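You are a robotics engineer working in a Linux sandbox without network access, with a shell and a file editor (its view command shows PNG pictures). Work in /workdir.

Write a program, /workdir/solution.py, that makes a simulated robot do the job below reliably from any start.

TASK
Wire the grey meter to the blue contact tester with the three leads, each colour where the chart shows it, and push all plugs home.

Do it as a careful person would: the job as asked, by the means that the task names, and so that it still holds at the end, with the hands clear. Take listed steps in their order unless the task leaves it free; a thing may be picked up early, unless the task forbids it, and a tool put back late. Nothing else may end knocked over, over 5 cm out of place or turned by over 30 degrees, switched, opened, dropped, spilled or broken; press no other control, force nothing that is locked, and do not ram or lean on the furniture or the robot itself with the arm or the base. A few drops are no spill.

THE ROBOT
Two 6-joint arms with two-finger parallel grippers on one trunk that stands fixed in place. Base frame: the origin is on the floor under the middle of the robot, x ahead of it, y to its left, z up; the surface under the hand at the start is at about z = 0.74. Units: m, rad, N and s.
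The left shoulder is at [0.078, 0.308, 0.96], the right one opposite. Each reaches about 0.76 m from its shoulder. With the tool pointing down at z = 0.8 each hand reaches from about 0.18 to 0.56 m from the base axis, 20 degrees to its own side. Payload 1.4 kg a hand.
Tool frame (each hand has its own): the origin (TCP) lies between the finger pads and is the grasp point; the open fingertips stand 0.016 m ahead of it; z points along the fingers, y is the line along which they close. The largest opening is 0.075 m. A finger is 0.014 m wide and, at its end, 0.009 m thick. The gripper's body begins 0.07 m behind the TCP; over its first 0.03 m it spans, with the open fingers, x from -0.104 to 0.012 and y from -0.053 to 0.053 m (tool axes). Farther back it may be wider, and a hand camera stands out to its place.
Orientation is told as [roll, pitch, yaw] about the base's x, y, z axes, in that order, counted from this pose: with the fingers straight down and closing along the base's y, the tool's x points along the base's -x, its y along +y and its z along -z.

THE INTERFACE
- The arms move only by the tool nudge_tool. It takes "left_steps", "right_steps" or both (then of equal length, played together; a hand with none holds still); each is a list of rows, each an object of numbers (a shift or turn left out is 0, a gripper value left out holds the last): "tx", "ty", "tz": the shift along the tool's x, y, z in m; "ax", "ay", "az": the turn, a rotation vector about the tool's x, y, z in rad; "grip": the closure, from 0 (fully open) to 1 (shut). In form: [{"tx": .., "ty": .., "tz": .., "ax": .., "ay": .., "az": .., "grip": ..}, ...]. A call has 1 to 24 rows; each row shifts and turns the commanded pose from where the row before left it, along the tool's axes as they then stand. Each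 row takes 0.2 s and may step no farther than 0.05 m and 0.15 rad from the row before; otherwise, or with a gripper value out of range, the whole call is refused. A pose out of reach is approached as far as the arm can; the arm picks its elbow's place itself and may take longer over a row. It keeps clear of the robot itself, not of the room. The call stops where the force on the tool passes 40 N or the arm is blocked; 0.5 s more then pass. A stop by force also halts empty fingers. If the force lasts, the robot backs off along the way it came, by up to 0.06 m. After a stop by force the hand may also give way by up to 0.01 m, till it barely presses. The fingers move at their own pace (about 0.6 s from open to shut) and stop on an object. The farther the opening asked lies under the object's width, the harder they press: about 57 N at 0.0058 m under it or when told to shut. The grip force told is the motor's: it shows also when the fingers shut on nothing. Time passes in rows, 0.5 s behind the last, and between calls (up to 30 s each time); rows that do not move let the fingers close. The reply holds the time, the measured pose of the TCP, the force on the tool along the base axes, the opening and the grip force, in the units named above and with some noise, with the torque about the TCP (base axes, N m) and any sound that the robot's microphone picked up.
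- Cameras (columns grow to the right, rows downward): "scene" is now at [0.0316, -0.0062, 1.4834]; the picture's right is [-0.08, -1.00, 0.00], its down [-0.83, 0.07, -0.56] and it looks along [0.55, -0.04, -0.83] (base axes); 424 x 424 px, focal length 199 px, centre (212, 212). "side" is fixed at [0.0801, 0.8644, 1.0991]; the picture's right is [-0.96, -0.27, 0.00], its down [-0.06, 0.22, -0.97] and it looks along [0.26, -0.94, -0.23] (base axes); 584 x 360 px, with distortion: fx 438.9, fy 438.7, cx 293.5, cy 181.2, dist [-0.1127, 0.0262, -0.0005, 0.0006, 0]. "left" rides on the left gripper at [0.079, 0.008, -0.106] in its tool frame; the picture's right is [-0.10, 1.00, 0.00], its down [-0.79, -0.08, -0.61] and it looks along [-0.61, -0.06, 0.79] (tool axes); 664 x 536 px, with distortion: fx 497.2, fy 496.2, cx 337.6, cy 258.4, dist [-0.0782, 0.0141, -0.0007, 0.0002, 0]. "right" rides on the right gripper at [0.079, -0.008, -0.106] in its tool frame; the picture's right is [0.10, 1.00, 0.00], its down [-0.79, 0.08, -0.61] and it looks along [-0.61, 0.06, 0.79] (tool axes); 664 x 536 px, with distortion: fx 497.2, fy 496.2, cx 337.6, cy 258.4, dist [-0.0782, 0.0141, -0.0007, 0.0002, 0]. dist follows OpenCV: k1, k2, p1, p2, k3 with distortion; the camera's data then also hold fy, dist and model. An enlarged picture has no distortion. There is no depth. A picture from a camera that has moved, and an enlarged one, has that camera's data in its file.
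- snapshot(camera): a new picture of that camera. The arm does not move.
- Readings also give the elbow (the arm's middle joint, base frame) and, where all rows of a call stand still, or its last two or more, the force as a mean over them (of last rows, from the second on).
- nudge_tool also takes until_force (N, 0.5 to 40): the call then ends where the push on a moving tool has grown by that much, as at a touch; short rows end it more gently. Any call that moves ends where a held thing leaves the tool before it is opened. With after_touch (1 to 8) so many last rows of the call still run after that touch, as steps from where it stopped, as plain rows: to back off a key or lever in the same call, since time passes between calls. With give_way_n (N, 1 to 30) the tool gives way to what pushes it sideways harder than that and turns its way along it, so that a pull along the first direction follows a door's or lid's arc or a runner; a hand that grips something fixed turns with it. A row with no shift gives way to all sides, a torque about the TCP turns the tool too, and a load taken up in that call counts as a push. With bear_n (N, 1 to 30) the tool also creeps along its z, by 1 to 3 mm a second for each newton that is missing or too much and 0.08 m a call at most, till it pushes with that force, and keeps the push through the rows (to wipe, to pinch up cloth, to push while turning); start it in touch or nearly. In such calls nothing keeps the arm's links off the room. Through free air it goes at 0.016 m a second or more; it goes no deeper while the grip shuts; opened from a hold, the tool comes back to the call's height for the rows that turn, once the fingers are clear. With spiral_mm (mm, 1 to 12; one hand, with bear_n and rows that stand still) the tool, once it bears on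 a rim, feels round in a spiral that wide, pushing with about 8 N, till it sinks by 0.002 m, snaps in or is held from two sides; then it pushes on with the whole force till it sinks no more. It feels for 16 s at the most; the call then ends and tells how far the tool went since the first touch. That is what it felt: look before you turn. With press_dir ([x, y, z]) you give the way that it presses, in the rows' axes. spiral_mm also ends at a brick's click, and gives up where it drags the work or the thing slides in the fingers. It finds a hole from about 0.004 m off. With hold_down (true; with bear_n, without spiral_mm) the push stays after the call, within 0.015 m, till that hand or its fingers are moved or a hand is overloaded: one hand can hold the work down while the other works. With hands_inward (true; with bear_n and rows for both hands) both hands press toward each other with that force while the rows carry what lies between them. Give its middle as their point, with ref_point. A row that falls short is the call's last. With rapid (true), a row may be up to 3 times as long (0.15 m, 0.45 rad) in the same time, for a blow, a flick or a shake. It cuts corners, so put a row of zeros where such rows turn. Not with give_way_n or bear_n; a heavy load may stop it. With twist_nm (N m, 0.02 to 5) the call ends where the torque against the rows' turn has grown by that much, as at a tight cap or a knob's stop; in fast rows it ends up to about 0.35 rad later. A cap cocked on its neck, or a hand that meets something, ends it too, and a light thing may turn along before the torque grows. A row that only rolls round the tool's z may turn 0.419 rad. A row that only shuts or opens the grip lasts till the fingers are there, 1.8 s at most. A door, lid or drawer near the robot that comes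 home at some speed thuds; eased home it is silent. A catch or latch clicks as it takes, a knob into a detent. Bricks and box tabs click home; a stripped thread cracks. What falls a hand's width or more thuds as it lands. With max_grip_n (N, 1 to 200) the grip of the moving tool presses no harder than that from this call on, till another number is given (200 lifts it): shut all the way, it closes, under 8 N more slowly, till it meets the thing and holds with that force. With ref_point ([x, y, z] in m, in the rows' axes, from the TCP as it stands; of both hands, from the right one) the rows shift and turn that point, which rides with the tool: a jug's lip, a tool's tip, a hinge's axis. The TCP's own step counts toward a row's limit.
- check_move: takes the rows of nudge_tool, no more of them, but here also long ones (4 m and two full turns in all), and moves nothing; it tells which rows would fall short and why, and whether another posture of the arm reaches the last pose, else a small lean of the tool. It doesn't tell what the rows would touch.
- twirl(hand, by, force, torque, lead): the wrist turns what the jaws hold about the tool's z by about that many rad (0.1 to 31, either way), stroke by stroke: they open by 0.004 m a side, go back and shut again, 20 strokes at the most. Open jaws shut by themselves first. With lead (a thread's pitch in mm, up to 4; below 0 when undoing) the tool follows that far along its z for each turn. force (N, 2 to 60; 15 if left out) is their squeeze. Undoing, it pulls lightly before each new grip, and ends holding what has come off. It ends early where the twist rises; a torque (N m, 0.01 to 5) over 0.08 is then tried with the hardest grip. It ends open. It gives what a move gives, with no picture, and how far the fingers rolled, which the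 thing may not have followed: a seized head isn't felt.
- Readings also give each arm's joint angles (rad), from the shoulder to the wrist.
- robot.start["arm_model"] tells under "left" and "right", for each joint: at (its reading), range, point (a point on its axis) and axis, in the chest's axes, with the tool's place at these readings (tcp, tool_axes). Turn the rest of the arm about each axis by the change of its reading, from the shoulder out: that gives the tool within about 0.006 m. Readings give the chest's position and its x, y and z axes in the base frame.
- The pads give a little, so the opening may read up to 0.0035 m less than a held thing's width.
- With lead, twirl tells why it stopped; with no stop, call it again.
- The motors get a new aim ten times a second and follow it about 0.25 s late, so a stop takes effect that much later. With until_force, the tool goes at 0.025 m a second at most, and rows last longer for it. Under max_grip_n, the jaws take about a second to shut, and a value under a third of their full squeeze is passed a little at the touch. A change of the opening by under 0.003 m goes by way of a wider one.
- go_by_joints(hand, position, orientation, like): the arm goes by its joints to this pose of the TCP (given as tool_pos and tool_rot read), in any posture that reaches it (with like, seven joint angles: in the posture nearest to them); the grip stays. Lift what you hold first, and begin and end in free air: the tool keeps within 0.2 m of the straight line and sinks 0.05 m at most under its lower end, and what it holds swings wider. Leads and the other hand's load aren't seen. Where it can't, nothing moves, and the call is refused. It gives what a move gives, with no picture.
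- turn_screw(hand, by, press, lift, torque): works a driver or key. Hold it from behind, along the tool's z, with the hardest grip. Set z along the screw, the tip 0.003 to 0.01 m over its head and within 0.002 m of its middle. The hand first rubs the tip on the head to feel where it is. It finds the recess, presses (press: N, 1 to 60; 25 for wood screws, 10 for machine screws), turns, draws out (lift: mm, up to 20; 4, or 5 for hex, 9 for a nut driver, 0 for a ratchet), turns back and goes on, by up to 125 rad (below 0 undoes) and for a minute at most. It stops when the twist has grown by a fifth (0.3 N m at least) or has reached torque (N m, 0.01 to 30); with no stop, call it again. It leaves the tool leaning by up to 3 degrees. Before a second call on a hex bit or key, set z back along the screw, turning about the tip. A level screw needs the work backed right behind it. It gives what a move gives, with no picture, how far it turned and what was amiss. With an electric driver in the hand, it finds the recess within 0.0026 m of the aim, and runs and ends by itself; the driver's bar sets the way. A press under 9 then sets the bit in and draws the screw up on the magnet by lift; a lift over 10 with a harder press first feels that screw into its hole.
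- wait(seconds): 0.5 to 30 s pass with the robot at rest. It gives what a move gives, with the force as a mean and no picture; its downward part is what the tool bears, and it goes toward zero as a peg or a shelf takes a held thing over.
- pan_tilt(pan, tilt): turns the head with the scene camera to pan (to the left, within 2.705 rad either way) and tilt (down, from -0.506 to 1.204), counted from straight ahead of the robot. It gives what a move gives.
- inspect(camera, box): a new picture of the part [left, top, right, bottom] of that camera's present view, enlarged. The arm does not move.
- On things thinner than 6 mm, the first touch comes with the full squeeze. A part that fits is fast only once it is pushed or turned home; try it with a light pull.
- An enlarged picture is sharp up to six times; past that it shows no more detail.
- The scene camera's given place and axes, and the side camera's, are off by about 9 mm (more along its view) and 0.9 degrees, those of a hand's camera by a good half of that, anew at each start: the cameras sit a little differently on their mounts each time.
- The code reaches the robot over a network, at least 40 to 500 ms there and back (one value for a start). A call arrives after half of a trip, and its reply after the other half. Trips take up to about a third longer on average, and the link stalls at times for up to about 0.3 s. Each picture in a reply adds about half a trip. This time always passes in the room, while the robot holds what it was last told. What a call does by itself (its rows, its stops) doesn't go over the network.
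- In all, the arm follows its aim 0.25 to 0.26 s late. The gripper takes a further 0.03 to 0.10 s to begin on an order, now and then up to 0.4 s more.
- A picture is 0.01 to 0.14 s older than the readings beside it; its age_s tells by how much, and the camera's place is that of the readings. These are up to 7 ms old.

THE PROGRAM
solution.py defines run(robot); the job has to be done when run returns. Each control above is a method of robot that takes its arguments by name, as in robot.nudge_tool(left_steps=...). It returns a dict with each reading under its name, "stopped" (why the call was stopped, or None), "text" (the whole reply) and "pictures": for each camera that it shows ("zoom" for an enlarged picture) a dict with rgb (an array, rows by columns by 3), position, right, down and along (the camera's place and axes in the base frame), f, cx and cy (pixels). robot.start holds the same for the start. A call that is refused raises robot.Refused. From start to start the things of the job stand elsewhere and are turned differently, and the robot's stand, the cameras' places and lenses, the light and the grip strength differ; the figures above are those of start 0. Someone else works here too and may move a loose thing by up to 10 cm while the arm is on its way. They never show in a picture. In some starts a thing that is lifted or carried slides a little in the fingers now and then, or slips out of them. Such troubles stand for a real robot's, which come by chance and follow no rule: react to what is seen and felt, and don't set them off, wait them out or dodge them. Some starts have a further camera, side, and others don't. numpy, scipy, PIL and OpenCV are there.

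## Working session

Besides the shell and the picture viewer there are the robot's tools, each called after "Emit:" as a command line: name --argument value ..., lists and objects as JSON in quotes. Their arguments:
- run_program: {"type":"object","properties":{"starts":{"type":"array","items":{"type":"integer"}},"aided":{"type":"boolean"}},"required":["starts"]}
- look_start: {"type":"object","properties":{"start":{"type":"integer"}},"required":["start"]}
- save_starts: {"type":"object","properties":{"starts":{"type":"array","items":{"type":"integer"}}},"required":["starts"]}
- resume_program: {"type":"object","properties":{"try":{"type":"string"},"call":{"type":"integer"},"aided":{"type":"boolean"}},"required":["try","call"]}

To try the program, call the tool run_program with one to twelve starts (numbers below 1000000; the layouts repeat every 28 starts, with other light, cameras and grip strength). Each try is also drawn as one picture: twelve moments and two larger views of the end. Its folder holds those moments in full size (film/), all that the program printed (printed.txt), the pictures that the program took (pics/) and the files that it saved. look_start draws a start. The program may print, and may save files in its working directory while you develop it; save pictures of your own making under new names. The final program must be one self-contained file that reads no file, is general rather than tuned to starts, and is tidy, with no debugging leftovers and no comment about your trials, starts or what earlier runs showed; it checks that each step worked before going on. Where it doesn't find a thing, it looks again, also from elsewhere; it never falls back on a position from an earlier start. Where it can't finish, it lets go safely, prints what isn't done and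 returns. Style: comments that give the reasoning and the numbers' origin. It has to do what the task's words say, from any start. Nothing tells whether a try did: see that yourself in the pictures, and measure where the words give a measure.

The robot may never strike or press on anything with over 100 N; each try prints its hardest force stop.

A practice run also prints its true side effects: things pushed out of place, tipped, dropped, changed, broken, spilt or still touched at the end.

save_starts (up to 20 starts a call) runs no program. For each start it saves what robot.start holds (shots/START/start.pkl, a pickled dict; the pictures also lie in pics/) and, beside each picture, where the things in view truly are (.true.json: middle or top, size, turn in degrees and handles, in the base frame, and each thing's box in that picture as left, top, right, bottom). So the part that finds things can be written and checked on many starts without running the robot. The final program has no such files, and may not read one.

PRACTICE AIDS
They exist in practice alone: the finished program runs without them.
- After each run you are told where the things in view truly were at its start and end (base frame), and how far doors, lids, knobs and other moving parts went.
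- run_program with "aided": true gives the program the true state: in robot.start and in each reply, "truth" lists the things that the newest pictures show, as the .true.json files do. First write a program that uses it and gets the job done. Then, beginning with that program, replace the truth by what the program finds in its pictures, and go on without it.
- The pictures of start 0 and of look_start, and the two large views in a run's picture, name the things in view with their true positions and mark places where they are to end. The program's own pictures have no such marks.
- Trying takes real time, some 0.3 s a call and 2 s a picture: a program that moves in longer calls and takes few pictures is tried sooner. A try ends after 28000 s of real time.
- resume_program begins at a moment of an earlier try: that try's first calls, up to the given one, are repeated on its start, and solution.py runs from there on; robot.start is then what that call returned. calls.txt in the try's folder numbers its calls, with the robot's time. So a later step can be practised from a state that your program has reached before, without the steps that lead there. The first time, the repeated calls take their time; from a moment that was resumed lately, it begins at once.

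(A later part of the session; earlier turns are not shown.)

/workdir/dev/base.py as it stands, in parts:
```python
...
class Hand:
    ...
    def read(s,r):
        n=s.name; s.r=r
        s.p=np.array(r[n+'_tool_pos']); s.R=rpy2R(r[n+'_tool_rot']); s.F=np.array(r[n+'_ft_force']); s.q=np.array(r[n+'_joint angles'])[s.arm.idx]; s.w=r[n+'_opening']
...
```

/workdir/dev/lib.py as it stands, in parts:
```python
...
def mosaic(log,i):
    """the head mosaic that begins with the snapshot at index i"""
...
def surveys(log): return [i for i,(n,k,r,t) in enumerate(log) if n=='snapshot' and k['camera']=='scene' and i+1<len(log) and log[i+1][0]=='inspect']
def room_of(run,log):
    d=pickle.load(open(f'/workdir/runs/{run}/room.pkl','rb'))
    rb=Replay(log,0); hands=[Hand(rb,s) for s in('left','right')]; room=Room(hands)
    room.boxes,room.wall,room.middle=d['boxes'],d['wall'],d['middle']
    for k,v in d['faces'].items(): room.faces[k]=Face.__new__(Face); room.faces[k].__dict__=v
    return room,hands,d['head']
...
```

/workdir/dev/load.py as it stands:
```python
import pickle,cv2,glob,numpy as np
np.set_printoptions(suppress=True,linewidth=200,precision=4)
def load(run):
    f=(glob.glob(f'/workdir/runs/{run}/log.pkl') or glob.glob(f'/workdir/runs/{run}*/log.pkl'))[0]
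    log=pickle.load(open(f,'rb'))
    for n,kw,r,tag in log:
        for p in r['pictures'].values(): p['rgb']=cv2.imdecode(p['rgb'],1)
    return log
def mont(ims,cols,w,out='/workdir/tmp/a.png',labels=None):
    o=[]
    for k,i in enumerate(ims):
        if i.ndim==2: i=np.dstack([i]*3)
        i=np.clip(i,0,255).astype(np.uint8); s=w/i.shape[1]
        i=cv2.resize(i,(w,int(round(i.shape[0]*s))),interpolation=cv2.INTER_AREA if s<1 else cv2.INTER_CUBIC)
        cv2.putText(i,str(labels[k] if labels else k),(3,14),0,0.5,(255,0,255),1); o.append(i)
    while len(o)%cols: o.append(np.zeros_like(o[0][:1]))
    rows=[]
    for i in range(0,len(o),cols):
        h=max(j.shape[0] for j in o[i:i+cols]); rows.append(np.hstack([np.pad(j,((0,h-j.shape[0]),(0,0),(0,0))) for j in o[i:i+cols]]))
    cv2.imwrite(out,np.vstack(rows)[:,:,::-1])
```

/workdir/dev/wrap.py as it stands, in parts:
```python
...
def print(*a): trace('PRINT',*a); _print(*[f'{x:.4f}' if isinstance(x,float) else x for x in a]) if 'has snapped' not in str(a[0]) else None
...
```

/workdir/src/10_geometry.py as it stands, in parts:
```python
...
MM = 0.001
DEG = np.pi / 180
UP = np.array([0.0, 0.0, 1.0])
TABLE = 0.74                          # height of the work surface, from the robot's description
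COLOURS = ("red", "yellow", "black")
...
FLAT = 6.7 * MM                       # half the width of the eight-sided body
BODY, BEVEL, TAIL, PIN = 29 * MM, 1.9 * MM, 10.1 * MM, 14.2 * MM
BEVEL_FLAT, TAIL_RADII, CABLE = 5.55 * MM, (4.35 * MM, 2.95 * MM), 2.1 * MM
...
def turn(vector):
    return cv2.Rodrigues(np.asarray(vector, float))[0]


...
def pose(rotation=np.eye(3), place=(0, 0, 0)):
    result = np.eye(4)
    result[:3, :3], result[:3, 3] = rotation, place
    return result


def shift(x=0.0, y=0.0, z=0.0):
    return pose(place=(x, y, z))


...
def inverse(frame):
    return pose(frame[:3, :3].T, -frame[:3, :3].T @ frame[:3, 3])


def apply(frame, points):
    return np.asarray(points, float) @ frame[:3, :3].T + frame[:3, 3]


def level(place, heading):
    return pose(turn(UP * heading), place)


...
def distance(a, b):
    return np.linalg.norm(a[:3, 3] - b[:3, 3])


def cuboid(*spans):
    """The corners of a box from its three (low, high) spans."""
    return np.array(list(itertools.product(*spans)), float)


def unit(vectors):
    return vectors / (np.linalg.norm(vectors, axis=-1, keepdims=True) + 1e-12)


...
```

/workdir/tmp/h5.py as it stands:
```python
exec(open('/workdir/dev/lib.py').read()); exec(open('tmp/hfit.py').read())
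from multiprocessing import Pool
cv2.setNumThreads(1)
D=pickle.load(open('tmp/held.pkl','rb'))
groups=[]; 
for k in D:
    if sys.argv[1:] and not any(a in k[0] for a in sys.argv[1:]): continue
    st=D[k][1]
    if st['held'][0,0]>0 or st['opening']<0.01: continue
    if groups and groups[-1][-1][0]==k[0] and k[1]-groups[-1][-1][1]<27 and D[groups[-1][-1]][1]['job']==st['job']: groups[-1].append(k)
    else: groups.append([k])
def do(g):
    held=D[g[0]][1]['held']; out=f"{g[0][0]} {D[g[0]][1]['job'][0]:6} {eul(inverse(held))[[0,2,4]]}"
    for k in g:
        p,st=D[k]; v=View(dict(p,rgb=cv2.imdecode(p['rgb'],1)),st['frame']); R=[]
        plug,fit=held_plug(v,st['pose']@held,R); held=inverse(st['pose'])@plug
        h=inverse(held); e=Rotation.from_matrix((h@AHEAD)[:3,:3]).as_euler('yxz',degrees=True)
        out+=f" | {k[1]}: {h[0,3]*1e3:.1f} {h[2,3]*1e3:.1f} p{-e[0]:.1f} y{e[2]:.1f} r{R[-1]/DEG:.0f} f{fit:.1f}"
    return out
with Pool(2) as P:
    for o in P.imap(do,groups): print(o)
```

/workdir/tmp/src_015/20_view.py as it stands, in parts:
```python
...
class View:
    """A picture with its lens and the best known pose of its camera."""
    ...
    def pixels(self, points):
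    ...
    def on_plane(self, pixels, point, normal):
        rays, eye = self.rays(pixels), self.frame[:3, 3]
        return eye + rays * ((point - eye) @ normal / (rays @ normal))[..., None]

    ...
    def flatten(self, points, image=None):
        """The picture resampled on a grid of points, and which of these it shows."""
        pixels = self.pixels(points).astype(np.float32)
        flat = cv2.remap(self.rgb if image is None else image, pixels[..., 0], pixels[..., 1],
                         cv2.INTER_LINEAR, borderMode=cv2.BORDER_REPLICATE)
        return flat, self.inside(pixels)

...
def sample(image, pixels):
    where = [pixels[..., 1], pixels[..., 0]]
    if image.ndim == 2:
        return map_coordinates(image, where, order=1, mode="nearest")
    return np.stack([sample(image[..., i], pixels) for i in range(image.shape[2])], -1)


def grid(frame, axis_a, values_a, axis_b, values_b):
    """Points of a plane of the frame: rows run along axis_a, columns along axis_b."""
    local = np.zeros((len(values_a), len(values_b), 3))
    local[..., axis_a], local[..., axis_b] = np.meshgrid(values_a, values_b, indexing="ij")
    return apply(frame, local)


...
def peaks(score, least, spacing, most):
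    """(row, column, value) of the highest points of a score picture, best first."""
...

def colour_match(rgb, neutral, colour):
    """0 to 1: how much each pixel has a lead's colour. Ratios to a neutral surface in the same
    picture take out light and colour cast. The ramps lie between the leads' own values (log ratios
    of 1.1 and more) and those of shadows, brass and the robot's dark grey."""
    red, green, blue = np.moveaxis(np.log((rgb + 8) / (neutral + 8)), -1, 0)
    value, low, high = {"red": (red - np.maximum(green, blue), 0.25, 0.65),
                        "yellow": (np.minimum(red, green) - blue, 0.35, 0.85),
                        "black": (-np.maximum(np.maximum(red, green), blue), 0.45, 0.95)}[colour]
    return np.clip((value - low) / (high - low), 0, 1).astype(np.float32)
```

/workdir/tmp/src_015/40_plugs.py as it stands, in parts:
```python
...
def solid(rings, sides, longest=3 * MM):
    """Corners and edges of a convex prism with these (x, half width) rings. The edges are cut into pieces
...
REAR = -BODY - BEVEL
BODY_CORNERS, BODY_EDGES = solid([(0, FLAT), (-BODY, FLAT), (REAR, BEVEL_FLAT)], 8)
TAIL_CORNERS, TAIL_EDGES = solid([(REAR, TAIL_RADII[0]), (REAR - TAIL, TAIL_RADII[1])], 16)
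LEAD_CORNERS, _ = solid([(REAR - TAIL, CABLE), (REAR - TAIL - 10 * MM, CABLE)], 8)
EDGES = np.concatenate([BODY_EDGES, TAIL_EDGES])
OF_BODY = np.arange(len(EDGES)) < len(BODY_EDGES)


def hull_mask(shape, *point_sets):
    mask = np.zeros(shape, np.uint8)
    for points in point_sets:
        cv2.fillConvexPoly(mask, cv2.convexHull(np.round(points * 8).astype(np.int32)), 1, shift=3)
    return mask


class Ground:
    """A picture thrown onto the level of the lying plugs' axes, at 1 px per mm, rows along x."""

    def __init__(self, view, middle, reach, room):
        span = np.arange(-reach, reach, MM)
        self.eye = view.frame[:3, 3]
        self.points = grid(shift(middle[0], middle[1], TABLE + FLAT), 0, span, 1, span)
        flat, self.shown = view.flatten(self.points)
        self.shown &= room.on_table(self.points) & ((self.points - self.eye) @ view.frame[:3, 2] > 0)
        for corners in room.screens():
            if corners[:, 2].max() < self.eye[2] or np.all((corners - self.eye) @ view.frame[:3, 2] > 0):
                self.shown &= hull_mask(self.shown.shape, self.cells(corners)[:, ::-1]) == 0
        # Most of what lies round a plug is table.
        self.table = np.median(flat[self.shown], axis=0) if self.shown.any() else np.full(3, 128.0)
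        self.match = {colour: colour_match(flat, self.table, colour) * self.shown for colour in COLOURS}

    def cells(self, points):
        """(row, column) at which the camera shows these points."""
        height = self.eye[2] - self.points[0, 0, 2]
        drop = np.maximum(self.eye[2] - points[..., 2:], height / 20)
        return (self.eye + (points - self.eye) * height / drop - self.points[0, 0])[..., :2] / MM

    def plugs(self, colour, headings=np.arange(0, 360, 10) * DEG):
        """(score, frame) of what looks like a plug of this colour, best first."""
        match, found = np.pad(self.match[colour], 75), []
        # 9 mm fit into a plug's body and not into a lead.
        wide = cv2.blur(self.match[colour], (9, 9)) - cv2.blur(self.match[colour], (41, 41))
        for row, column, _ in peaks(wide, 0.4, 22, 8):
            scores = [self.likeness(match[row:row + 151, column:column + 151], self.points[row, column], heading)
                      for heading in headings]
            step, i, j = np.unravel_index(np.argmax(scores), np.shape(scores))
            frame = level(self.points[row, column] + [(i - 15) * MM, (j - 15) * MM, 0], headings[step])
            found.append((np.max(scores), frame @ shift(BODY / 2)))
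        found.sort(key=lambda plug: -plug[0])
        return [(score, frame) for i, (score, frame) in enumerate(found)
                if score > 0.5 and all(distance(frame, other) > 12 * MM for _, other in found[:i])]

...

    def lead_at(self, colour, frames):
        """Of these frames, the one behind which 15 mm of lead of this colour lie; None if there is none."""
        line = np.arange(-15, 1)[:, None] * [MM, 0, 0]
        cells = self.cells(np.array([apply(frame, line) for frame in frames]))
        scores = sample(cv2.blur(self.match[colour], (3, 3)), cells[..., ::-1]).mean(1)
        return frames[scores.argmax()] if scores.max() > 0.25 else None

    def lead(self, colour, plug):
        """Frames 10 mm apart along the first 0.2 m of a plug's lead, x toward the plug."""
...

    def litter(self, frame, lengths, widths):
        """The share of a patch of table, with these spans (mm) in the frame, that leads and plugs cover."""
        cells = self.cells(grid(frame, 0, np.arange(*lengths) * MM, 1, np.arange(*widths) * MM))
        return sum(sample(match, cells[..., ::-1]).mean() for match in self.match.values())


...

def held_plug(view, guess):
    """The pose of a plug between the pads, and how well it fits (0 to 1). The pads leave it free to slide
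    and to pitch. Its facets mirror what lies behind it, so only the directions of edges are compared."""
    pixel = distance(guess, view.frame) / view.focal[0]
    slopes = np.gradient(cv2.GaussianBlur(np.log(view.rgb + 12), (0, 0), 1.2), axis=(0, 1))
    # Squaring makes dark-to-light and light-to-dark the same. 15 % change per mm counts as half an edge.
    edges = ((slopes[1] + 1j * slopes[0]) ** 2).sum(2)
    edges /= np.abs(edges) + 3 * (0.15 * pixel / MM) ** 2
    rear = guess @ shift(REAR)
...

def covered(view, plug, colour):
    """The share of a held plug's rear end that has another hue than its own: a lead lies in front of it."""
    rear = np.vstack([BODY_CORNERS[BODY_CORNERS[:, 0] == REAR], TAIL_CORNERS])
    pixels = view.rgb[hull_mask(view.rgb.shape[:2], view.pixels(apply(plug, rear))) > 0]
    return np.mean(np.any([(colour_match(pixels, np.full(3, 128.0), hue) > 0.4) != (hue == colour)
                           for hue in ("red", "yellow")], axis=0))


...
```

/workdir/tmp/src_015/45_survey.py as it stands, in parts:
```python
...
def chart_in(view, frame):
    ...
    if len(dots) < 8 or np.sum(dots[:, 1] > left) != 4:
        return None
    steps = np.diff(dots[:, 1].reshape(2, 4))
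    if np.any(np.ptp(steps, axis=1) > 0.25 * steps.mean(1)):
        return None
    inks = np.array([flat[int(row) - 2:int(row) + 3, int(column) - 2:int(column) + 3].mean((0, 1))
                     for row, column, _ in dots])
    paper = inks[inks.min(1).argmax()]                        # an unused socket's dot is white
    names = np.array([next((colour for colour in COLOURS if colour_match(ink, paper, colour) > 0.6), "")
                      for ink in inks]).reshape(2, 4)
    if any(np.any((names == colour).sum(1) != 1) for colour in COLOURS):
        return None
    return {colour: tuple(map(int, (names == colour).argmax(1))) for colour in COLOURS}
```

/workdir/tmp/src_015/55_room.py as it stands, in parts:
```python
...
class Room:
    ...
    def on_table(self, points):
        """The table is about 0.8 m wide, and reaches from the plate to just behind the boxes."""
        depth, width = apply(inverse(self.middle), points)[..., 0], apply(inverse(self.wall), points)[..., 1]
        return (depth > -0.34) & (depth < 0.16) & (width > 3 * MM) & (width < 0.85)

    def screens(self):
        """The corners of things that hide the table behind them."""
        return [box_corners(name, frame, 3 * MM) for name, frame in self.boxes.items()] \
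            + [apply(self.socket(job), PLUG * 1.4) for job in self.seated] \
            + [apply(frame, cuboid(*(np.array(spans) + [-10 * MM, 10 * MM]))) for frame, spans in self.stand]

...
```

View /workdir/tmp/b.png

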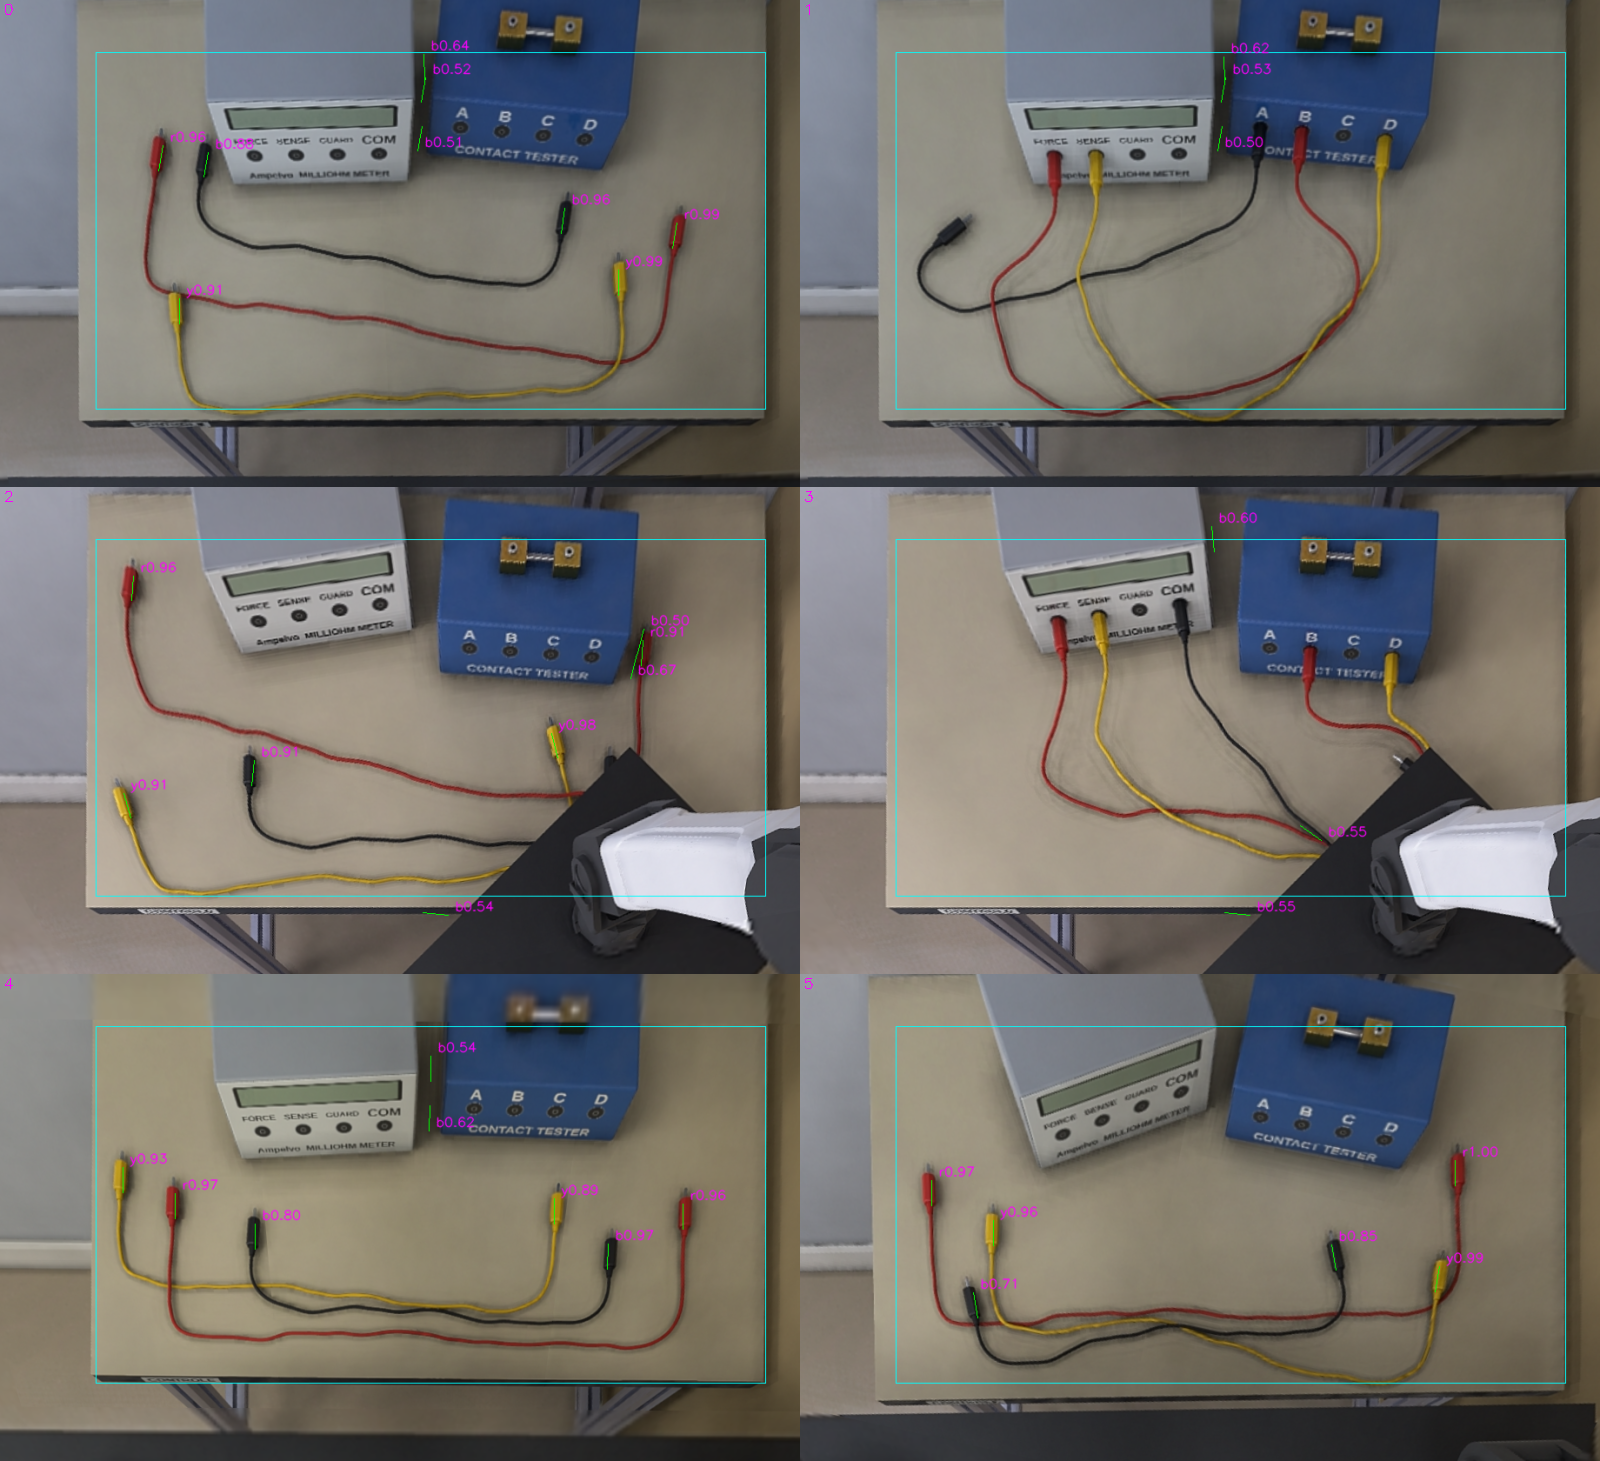

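```bash
cd /workdir && cat > tmp/s5.py <<'E'
exec(open('/workdir/dev/lib.py').read())
ims=[]
for a in sys.argv[1:]:
    run,ids=a.split(':'); log=load(run); room,hands,head=room_of(run,log); S=surveys(log)
    for i in map(int,ids.split(',')):
        if 'state' in log[i][2]:
            v=View(list(log[i][2]['pictures'].values())[0],log[i][2]['state']['frame']); c=v.on_plane(v.size/2-[0,40],UP*(TABLE+FLAT),UP)
            g=Ground(v,c,0.1,room); flat=cv2.resize(v.rgb,None,fx=.6,fy=.6,interpolation=cv2.INTER_AREA)
        else:
            i=max(s for s in S if s<=i); v=mosaic(log,i); v.frame=shift(*-head)@v.frame
            g=Ground(v,(room.middle@shift(-0.05))[:3,3],0.5,room)
            flat,_=v.flatten(grid(room.middle,0,np.arange(0.1,-0.22,-MM),1,np.arange(0.37,-0.03,-MM) if run[-2:]!='20' else np.arange(0.05,-0.35,-MM)))
        L=np.log((flat+8)/(g.table+8)); print(run,i,g.table)
        dark=-L.max(2); blue=L[...,2]-L[...,0]
        ims+=[flat,cv2.applyColorMap(np.clip(dark/1.5*255,0,255).astype(np.uint8),cv2.COLORMAP_JET)[...,::-1],cv2.applyColorMap(np.clip((blue+0.25)/0.75*255,0,255).astype(np.uint8),cv2.COLORMAP_JET)[...,::-1]]
mont(ims,6,290)
E
python3 tmp/s5.py 015_start2:19,326,284,428 015_start20:31,570 015_start14:19,71 015_start3:20,285
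```

```text
015_start2 17 [123.28 119.99 110.05]
015_start2 324 [124.15 120.63 110.05]
015_start2 284 [127.31 121.53 111.88]
015_start2 428 [113.06 107.29  96.36]
015_start20 29 [146.5  139.85 126.25]
015_start20 570 [110.54 102.41  91.75]
015_start14 16 [136.53 126.82 103.3 ]
015_start14 71 [144.41 145.46 131.19]
015_start3 18 [128.37 119.77 103.3 ]
015_start3 285 [118.71 115.18 100.  ]
```

View /workdir/tmp/a.png

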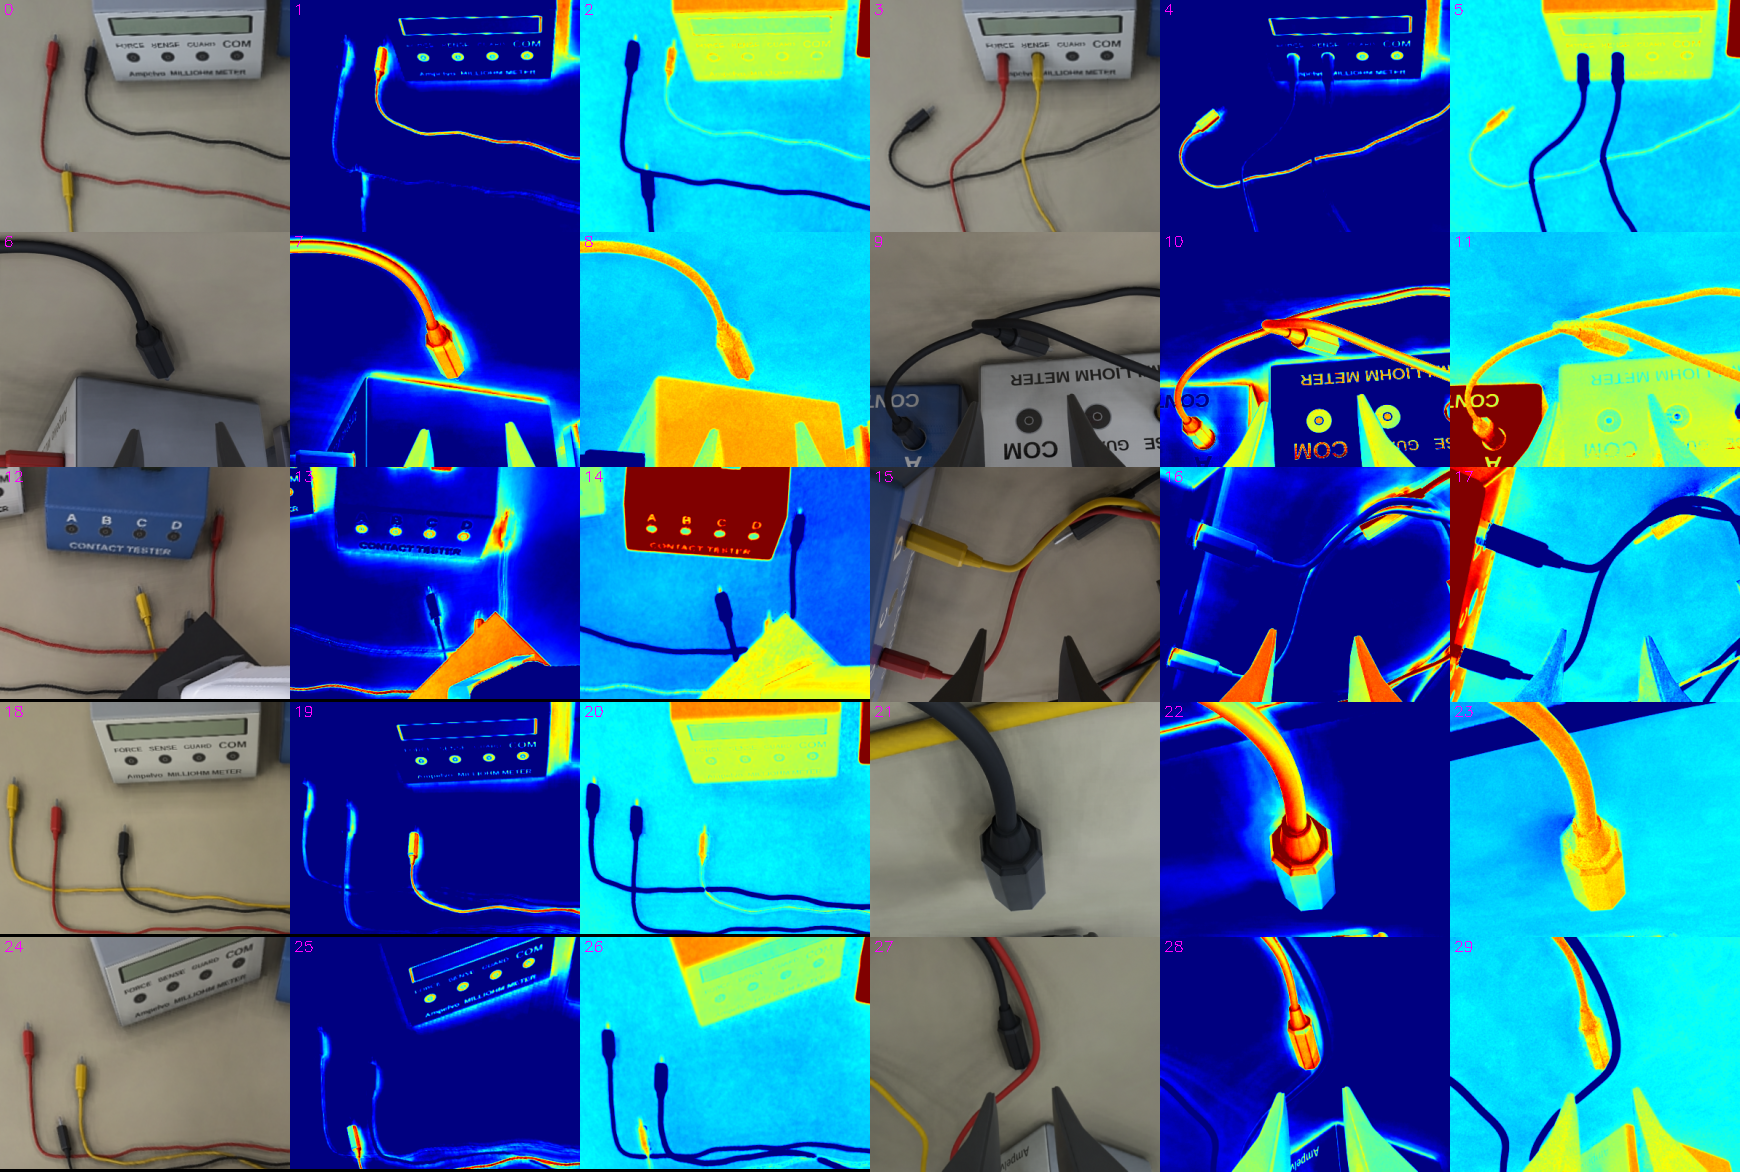

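```bash
cd /workdir && cat > dev/ed.py <<'E'
def sub(f,a,b,n=1):
    f='/workdir/src/'+f; s=open(f).read(); assert s.count(a)>=1,(f,a); assert n==0 or s.count(a)==n,(f,a,s.count(a)); open(f,'w').write(s.replace(a,b))
def between(f,a,b,new):
    """replace from the start of a up to (not including) b"""
    f='/workdir/src/'+f; s=open(f).read(); i=s.index(a); j=s.index(b,i) if b else len(s); open(f,'w').write(s[:i]+new+s[j:])
E
python3 - <<'E'
exec(open('/workdir/dev/ed.py').read())
between('20_view.py','def colour_match',None,'''def ramp(value, low, high):
    return np.clip((value - low) / (high - low), 0, 1).astype(np.float32)


def colour_match(rgb, table, colour):
    """0 to 1: how much each pixel has a lead's colour. Log ratios to the table in the same picture take out
    light and colour cast. Red and yellow leads reach 1.1 and more, well over brass and the tan wall. Black
    plastic may shine as light as a shadow, but is 0.25 bluer than the tan table; the blue paint is 1 bluer."""
    red, green, blue = np.moveaxis(np.log((rgb + 8) / (table + 8)), -1, 0)
    if colour == "red":
        return ramp(red - np.maximum(green, blue), 0.25, 0.65)
    if colour == "yellow":
        return ramp(np.minimum(red, green) - blue, 0.35, 0.85)
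    return ramp(-blue, 0.15, 0.4) * ramp(blue - red, 0.03, 0.14) * ramp(blue - red, 0.7, 0.5)


''')
sub('45_survey.py','''    names = np.array([next((colour for colour in COLOURS if colour_match(ink, paper, colour) > 0.6), "")
                      for ink in inks]).reshape(2, 4)
''','''    names = np.select([colour_match(inks, paper, "red") > 0.6, colour_match(inks, paper, "yellow") > 0.6,
                       (inks / paper).max(1) < 0.45], COLOURS, "").reshape(2, 4)
''')
between('40_plugs.py','class Ground:','    def cells','''class Ground:
    """A picture thrown onto the level of the lying plugs' axes, at 1 px per mm, rows along x."""

    def __init__(self, view, middle, reach, room, fingers=()):
        span = np.arange(-reach, reach, MM)
        self.eye = view.frame[:3, 3]
        self.points = grid(shift(middle[0], middle[1], TABLE + FLAT), 0, span, 1, span)
        flat, self.shown = view.flatten(self.points)
        self.shown &= room.on_table(self.points) & ((self.points - self.eye) @ view.frame[:3, 2] > 0)
        for corners in [*room.screens(), *fingers]:
            if corners[:, 2].max() < self.eye[2] or np.all((corners - self.eye) @ view.frame[:3, 2] > 0):
                self.shown &= hull_mask(self.shown.shape, self.cells(corners)[:, ::-1]) == 0
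        # Most of what lies round a plug is table.
        self.table = np.median(flat[self.shown], axis=0) if self.shown.any() else np.full(3, 128.0)
        self.match = {colour: colour_match(flat, self.table, colour) * self.shown for colour in COLOURS}

''')
between('40_plugs.py','    def plugs(self','    def lead_at','''    def plugs(self, colour, headings=np.arange(0, 360, 10) * DEG, expected=()):
        """(score, frame) of what looks like a plug of this colour, best first."""
        own, found = self.match[colour], []
        # What is hidden, by another lead too, may or may not be the plug.
        hidden = np.clip(sum(self.match.values()) - own + ~self.shown, 0, 1 - own)
        layers = np.pad(np.dstack([own + 0.5 * hidden, own + 0.15 * hidden]), [(75, 75), (75, 75), (0, 0)])
        # 9 mm fit into a plug's body and not into a lead.
        seeds = [peak[:2] for peak in peaks(cv2.blur(own, (9, 9)) - cv2.blur(own, (41, 41)), 0.35, 22, 8)]
        for row, column in seeds + [self.cells(place).astype(int) for place in expected]:
            window, place = layers[row:row + 151, column:column + 151], self.points[row, column]
            scores = [self.likeness(window, place, heading) for heading in headings]
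            step, i, j = np.unravel_index(np.argmax(scores), np.shape(scores))
            frame = level(place + [(i - 15) * MM, (j - 15) * MM, 0], headings[step])
            found.append((np.max(scores), frame @ shift(BODY / 2)))
        found.sort(key=lambda plug: -plug[0])
        return [(score, frame) for i, (score, frame) in enumerate(found)
                if score > 0.45 and all(distance(frame, other) > 12 * MM for _, other in found[:i])]

    def likeness(self, window, place, heading):
        """How well a plug with this heading fits at each cell within 15 mm of the place. A plug is
        coloured over its body and tail and not beside or ahead of them, which tells it from a lead or
        a patch of that colour, and tells its front from its rear."""
        frame = level(place, heading) @ shift(BODY / 2)
        inner, outer = (sliding_window_view(window[..., i], (31, 31)) for i in (0, 1))

        def drawn(*solids):
            parts = [self.cells(apply(frame, part)) - self.cells(place) + 60 for part in solids]
            return hull_mask((121, 121), *[part[:, ::-1] for part in parts])

        def mean(layer, mask):
            rows, columns = np.nonzero(mask)
            return layer[rows[::3], columns[::3]].sum(0) / max(len(rows[::3]), 1)
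        body, whole = drawn(BODY_CORNERS), drawn(BODY_CORNERS, TAIL_CORNERS, LEAD_CORNERS)
        away = cv2.distanceTransform(1 - whole, cv2.DIST_L2, 3)
        border = (away > 1.5) & (away < 5.5) & (cv2.distanceTransform(1 - body, cv2.DIST_L2, 3) < 8)
        ahead = drawn(BODY_CORNERS + [14 * MM, 0, 0]) & (away > 3)
        tail = drawn(TAIL_CORNERS, LEAD_CORNERS) & (1 - body)
        fill = mean(inner, cv2.erode(body, np.ones((3, 3))))
        return np.minimum(fill, 0.75 * fill + 0.3 * mean(inner, tail)) - mean(outer, border) - 0.4 * mean(outer, ahead)

''')
sub('40_plugs.py','''    def litter(self, frame, lengths, widths):
        """The share of a patch of table, with these spans (mm) in the frame, that leads and plugs cover."""
        cells = self.cells(grid(frame, 0, np.arange(*lengths) * MM, 1, np.arange(*widths) * MM))
        return sum(sample(match, cells[..., ::-1]).mean() for match in self.match.values())
''','''    def litter(self, frame, lengths, widths, but=None):
        """The share of a patch of table, with these spans (mm) in the frame, that leads and plugs cover."""
        cells = self.cells(grid(frame, 0, np.arange(*lengths) * MM, 1, np.arange(*widths) * MM))
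        return sum(sample(self.match[colour], cells[..., ::-1]).mean() for colour in COLOURS if colour != but)
''')
sub('40_plugs.py','''BODY_CORNERS, BODY_EDGES = solid([(0, FLAT), (-BODY, FLAT), (REAR, BEVEL_FLAT)], 8)
''','''BODY_RINGS = [(0, FLAT), (-BODY, FLAT), (REAR, BEVEL_FLAT)]
BODY_CORNERS, BODY_EDGES = solid(BODY_RINGS, 8)
''')
sub('40_plugs.py','''OF_BODY = np.arange(len(EDGES)) < len(BODY_EDGES)
''','''OF_BODY = np.arange(len(EDGES)) < len(BODY_EDGES)
FINE_EDGES = np.concatenate([solid(BODY_RINGS, 8, 1.5 * MM)[1], TAIL_EDGES])
''')
between('40_plugs.py','def held_plug','def covered','''def held_marks(view, upright, roll):
    """The pieces of edge that show of a plug between the pads, rolled about its axis from this frame: their
    middles, their lengths and outward normals in the picture, their places along the plug, and how much
    lighter than the inner face the outer one shines."""
    frame = upright @ pose(turn([roll, 0, 0]))
    ends = apply(frame, FINE_EDGES[:, :2])
    x, y, z = apply(inverse(upright), ends.mean(1)).T
    sights = unit(apply(inverse(frame), view.frame[:3, 3]) - FINE_EDGES[:, 0])
    facing = np.einsum("eij,ej->ei", FINE_EDGES[:, 2:], sights)
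    ring, outline = FINE_EDGES[:, 0, 0] == FINE_EDGES[:, 1, 0], facing.min(1) < 0
    # The pads cover the sides and the lead hangs before the bottom.
    keep = (facing.max(1) > 0) & (np.abs(y) < FLAT - 0.8 * MM) & ((z > 0) | (np.abs(y) > 2.5 * MM)) \\
        & (ring | outline | (x > REAR))
    middles, axis = ends[keep].mean(1), frame[:3, 3] + x[keep, None] * frame[:3, 0]
    normals = np.diff(view.pixels(ends[keep]), axis=1)[:, 0] @ [[0, 1], [-1, 0]]
    normals *= np.sign((normals * (view.pixels(middles) - view.pixels(axis))).sum(1, keepdims=True))
    # The more a face is seen edge on, the more it mirrors.
    step = np.ptp((1 - np.clip(facing, 0, 1)) ** 3, axis=1) * (ring | outline) * (x < 0.1 * MM - BODY)
    return middles, np.linalg.norm(normals, axis=1), unit(normals), x[keep], step[keep]


def edge_field(view, sigma):
    """For each pixel: the direction of a thin edge, doubled so that dark-to-light and light-to-dark are the
    same (12 grey levels count as half an edge); and the slope of blue, which only mirroring adds to a plug."""
    down, right = np.array(np.gradient(cv2.GaussianBlur(view.rgb, (0, 0), sigma), axis=(0, 1))) * sigma * 2.5
    doubled = ((right + 1j * down) ** 2).mean(2)
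    size = np.sqrt(np.abs(doubled)).astype(np.float32) + 1e-6
    disc = cv2.getStructuringElement(cv2.MORPH_ELLIPSE, (2 * int(2 * sigma) + 1,) * 2)
    thin = cv2.morphologyEx(size, cv2.MORPH_TOPHAT, disc)
    doubled *= thin / (thin + 12) / size ** 2
    slopes = np.tanh(np.dstack([right[..., 2], down[..., 2]]) / 60)
    return np.dstack([doubled.real, doubled.imag, slopes]).astype(np.float32)


def held_plug(view, guess):
    """The pose of a plug between the pads, which leave it free to slide and to pitch, and how many mm of edge
    show ahead of its shoulder. The camera sees it from behind, and its faces mirror the box, so its outline is
    of little use. First the shoulder is found, which tells place and roll; then the front edge, which tells
    the pitch; then both are refined."""
    def steps(span, step):
        return np.arange(-span, span + step / 2, step)

    def shown(points, normals):
        seen = cv2.remap(field, view.pixels(points).astype(np.float32), None, cv2.INTER_LINEAR)
        return np.maximum((seen[..., :2] @ [1, 1j] * (normals @ [1, -1j]) ** 2).real, 0), (seen[..., 2:] * normals).sum(-1)
    pixel, pivot = distance(guess, view.frame) / view.focal[0], shift(-BODY, 0, FLAT)
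    plug, roll, fits = guess, 0.0, {}
    sight = unit((guess @ pivot - view.frame)[:3, 3])
    across = unit(np.cross(sight, guess[:3, 1]))
    # Each stage: the part, the blur (mm), turns (roll, pitch, yaw; degrees) and shifts (along the line of
    # sight, sideways, up; mm) to try.
    for part, blur, turns, moves in (
            ("rear", 0.15, (np.arange(-15, 23, 7.5), [0], [0]), ([0], steps(1, 0.2), steps(7, 0.15))),
            ("rear", 0.08, (steps(4, 2), [0], [0]), (steps(6, 1), steps(0.2, 0.1), steps(0.3, 0.1))),
            ("front", 0.09, ([0], steps(21, 0.3), steps(2.4, 0.8)), ([0], [0], [0])),
            ("all", 0.06, (steps(2, 1), steps(0.3, 0.15), steps(0.4, 0.2)),
             (steps(2, 0.5), steps(0.1, 0.05), steps(0.1, 0.05)))):
        sigma, best = blur * MM / pixel, (-np.inf, None, None)
        field = edge_field(view, sigma)
        moves = cuboid(*moves) * MM @ [sight, np.cross(across, sight), across]
        for more, pitch, yaw in cuboid(*turns) * DEG:
            upright = plug @ pivot @ pose(turn([0, pitch, yaw])) @ inverse(pivot)
            middles, lengths, normals, xs, step = held_marks(view, upright, roll + more)
            length = np.diff(view.pixels(apply(upright @ pivot, [[0, 0, 0], [BODY, 0, 0]])), axis=0)[0, 1]
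            rear = xs < 0.1 * MM - BODY
            used = {"rear": rear, "front": ~rear | (xs < REAR - 0.1 * MM), "all": rear | ~rear}[part]
            used = used & (rear | (abs(length) > 5 * sigma))
            edge, slope = shown(middles[used] + moves[:, None], normals[used])
            scores = (edge - 0.05 + 2 * (part != "front") * step[used] * slope) @ lengths[used] * pixel / MM
            scores -= 0.2 * np.abs(((plug @ pivot - guess @ pivot)[:3, 3] + moves) @ sight) / MM
            # An edge of the box beyond the plug would pass for its front, if the top between were not bare.
            front, backs = used & (xs > -0.1 * MM), np.arange(4 * sigma, length - 5 * sigma, sigma) / length * BODY
            if len(backs) and front.any():
                between, _ = shown(middles[front] - backs[:, None, None] * upright[:3, 0], normals[front])
                scores -= (between @ lengths[front]).max() * pixel / MM
            if scores.max() > best[0]:
                best = scores.max(), shift(*moves[scores.argmax()]) @ upright, roll + more
        fits[part], plug, roll = best
    return plug, fits["front"]


''')
sub('55_room.py','''        """The table is about 0.8 m wide, and reaches from the plate to just behind the boxes."""''','''        """The table is 0.79 m wide, and reaches from 0.28 m before the boxes to just behind them."""''')
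sub('55_room.py','(depth > -0.34) & (depth < 0.16) & (width > 3 * MM) & (width < 0.85)','(depth > -0.29) & (depth < 0.16) & (width > 3 * MM) & (width < 0.79)')
E
sed -i "s/; exec(open('tmp\/hfit.py').read())//; s/plug,fit=held_plug(v,st\['pose'\]@held,R)/plug,fit=held_plug(v,st['pose']@held)/; s/ r{R\[-1\]\/DEG:.0f}//" tmp/h5.py; time python3 tmp/h5.py 015 | cut -c1-260
```

```text
015_start14 yellow [-34.5  10.3  40. ] | 33: -34.5 10.2 p40.9 y-1.0 f5.8 | 36: -33.5 10.0 p40.7 y-0.4 f14.3 | 41: -33.5 10.0 p40.7 y-0.2 f12.0
015_start14 black  [-34.5  11.1  40. ] | 93: -38.1 11.1 p41.1 y-0.4 f5.8 | 96: -38.2 11.0 p41.2 y-0.4 f5.3 | 100: -37.6 10.9 p40.9 y0.2 f6.8
015_start14 black  [-34.2  10.1  45. ] | 141: -34.5 9.0 p47.2 y-0.6 f7.1 | 146: -34.0 9.0 p47.2 y-0.2 f6.5 | 151: -34.5 9.1 p47.2 y-0.4 f11.1
015_start14 red    [-34.5  10.8  40. ] | 195: -34.7 10.0 p41.3 y0.6 f6.3 | 200: -34.7 10.1 p41.2 y0.6 f10.6 | 204: -34.7 10.1 p41.2 y0.6 f12.8
015_start14 red    [-34.2  10.4  45. ] | 243: -32.4 9.3 p44.6 y0.2 f10.8 | 248: -32.4 9.3 p44.6 y-0.2 f6.6 | 252: -32.4 9.3 p44.6 y-0.2 f15.8
015_start14 yellow [-34.2  10.1  45. ] | 288: -31.9 9.0 p45.1 y-0.4 f4.0 | 293: -34.3 9.5 p44.9 y-0.8 f8.1 | 300: -34.3 9.5 p44.9 y-0.8 f12.6
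015_start2 black  [-34.5  10.3  40. ] | 42: -33.0 9.8 p40.4 y-0.6 f10.0 | 45: -33.0 9.8 p40.7 y-0.2 f7.5 | 52: -28.7 8.9 p40.9 y-0.2 f6.0
015_start2 yellow [-34.5   9.7  40. ] | 93: -37.3 10.7 p40.6 y1.4 f4.0 | 96: -34.9 10.2 p40.9 y0.6 f13.0 | 102: -34.9 10.2 p40.9 y0.4 f11.8
015_start2 yellow [-34.2   9.5  45. ] | 141: -33.7 9.5 p45.8 y-0.0 f9.0 | 144: -34.2 9.5 p45.6 y-0.0 f10.7 | 149: -34.2 9.5 p45.6 y-0.0 f10.5
015_start2 red    [-34.5  10.   40. ] | 196: -33.9 10.3 p40.4 y0.6 f9.3 | 201: -33.9 10.3 p40.3 y0.6 f11.8 | 209: -33.9 10.3 p40.4 y0.4 f12.5
015_start2 red    [-34.2  10.1  45. ] | 251: -32.3 9.4 p44.4 y1.4 f11.6 | 256: -32.3 9.4 p44.4 y0.8 f6.4 | 261: -32.3 9.4 p44.4 y0.8 f12.2
015_start2 black  [-34.2  11.2  45. ] | 369: -36.8 7.3 p48.7 y0.8 f7.6 | 374: -36.2 7.3 p48.7 y0.4 f6.5 | 382: -36.2 7.3 p48.7 y0.2 f6.6
015_start2 black  [-34.2   9.4  45. ] | 556: -34.2 9.7 p44.9 y0.4 f5.4 | 559: -32.1 9.0 p53.2 y-0.4 f3.2 | 564: -29.7 9.2 p44.9 y0.2 f10.8
015_start3 black  [-34.5  11.5  40. ] | 36: -34.7 9.0 p43.2 y-0.2 f5.5 | 39: -34.6 9.1 p43.0 y-0.4 f11.3 | 44: -35.1 9.2 p43.1 y-0.2 f9.1
015_start3 yellow [-34.2  10.8  45. ] | 86: -35.4 10.1 p45.4 y1.2 f3.3 | 91: -32.2 10.3 p42.6 y-0.4 f7.4 | 95: -35.2 11.4 p45.3 y-0.2 f8.3
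015_start3 red    [-34.5  11.4  40. ] | 139: -34.8 10.1 p41.1 y0.2 f9.6 | 144: -34.9 10.1 p40.9 y0.2 f15.8 | 149: -34.4 9.9 p40.9 y-0.0 f16.6
015_start3 yellow [-34.5  11.5  40. ] | 195: -35.0 9.9 p41.6 y-0.8 f9.4 | 198: -35.1 9.7 p44.6 y-0.6 f8.3 | 206: -35.5 9.9 p44.3 y-0.4 f6.8
015_start3 red    [-34.2  10.   45. ] | 244: -33.3 9.6 p45.8 y0.2 f8.3 | 249: -33.3 9.6 p45.8 y-0.0 f7.2 | 255: -33.3 9.6 p45.6 y-0.0 f10.4
015_start3 black  [-34.2  12.2  45. ] | 302: -31.0 12.1 p48.7 y1.4 f5.9 | 307: -31.5 13.5 p49.6 y-0.0 f4.4 | 312: -31.4 13.5 p49.5 y-0.0 f10.0
015_start20 black  [-34.2  17.4  45. ] | 42: -36.8 9.3 p57.0 y-1.6 f0.4 | 45: -32.3 9.2 p46.0 y-0.0 f6.5 | 49: -31.3 9.1 p46.0 y0.2 f7.2 | 61: -31.2 9.3 p44.2 y0.2 f7.2
015_start20 yellow [-34.2  10.3  45. ] | 106: -32.4 9.6 p46.1 y-0.0 f4.3 | 109: -33.8 10.0 p45.6 y-0.0 f5.2 | 116: -33.3 9.9 p45.6 y-0.0 f13.9
015_start20 yellow [-29.   14.3  18. ] | 155: -33.9 13.1 p21.3 y0.4 f4.0 | 158: -32.9 12.6 p20.1 y0.8 f5.2
015_start20 yellow [-29.   12.1  18. ] | 193: -27.8 13.3 p16.2 y-0.2 f14.3 | 198: -28.0 13.9 p16.3 y0.0 f3.4 | 202: -27.7 13.5 p16.3 y0.4 f5.1 | 227: -27.9 14.0 p15.8 y1.2 f6.0 | 250: -25.4 11.7 p17.1 y0.8 f5.9 | 271: -23.7 10.1 p14.1 y0.4 f3.8 | 278: -24.3 11
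015_start20 yellow [-29.   13.5  12. ] | 316: -29.9 11.5 p17.7 y-0.4 f2.1 | 320: -29.9 11.5 p17.7 y-0.6 f5.6 | 325: -28.9 10.4 p19.6 y-1.0 f5.2
015_start20 red    [-34.2  10.1  45. ] | 384: -31.6 9.9 p43.2 y0.2 f10.0
015_start20 red    [-34.2  10.7  45. ] | 419: -31.8 9.9 p44.7 y-1.0 f11.4 | 422: -31.8 9.9 p44.7 y-0.6 f6.2 | 427: -31.8 9.9 p44.7 y-0.4 f8.7
015_start20 red    [-34.5  12.7  40. ] | 494: -36.7 10.2 p43.7 y1.0 f8.2 | 499: -36.3 10.1 p43.9 y-0.2 f9.4 | 506: -36.8 10.3 p43.7 y-0.2 f11.4
real	2m18.463s
user	4m23.716s
sys	0m7.583s
```

```bash
cd /workdir && python3 tmp/s4.py 015_start2:2,326 015_start20:31,552 015_start14:2 015_start3:2 >/dev/null && python3 -c "
import cv2; a=cv2.imread('tmp/a.png'); cv2.imwrite('tmp/b.png',cv2.resize(a,None,fx=.8,fy=.8,interpolation=cv2.INTER_AREA))"
```

```text
(no output)
```

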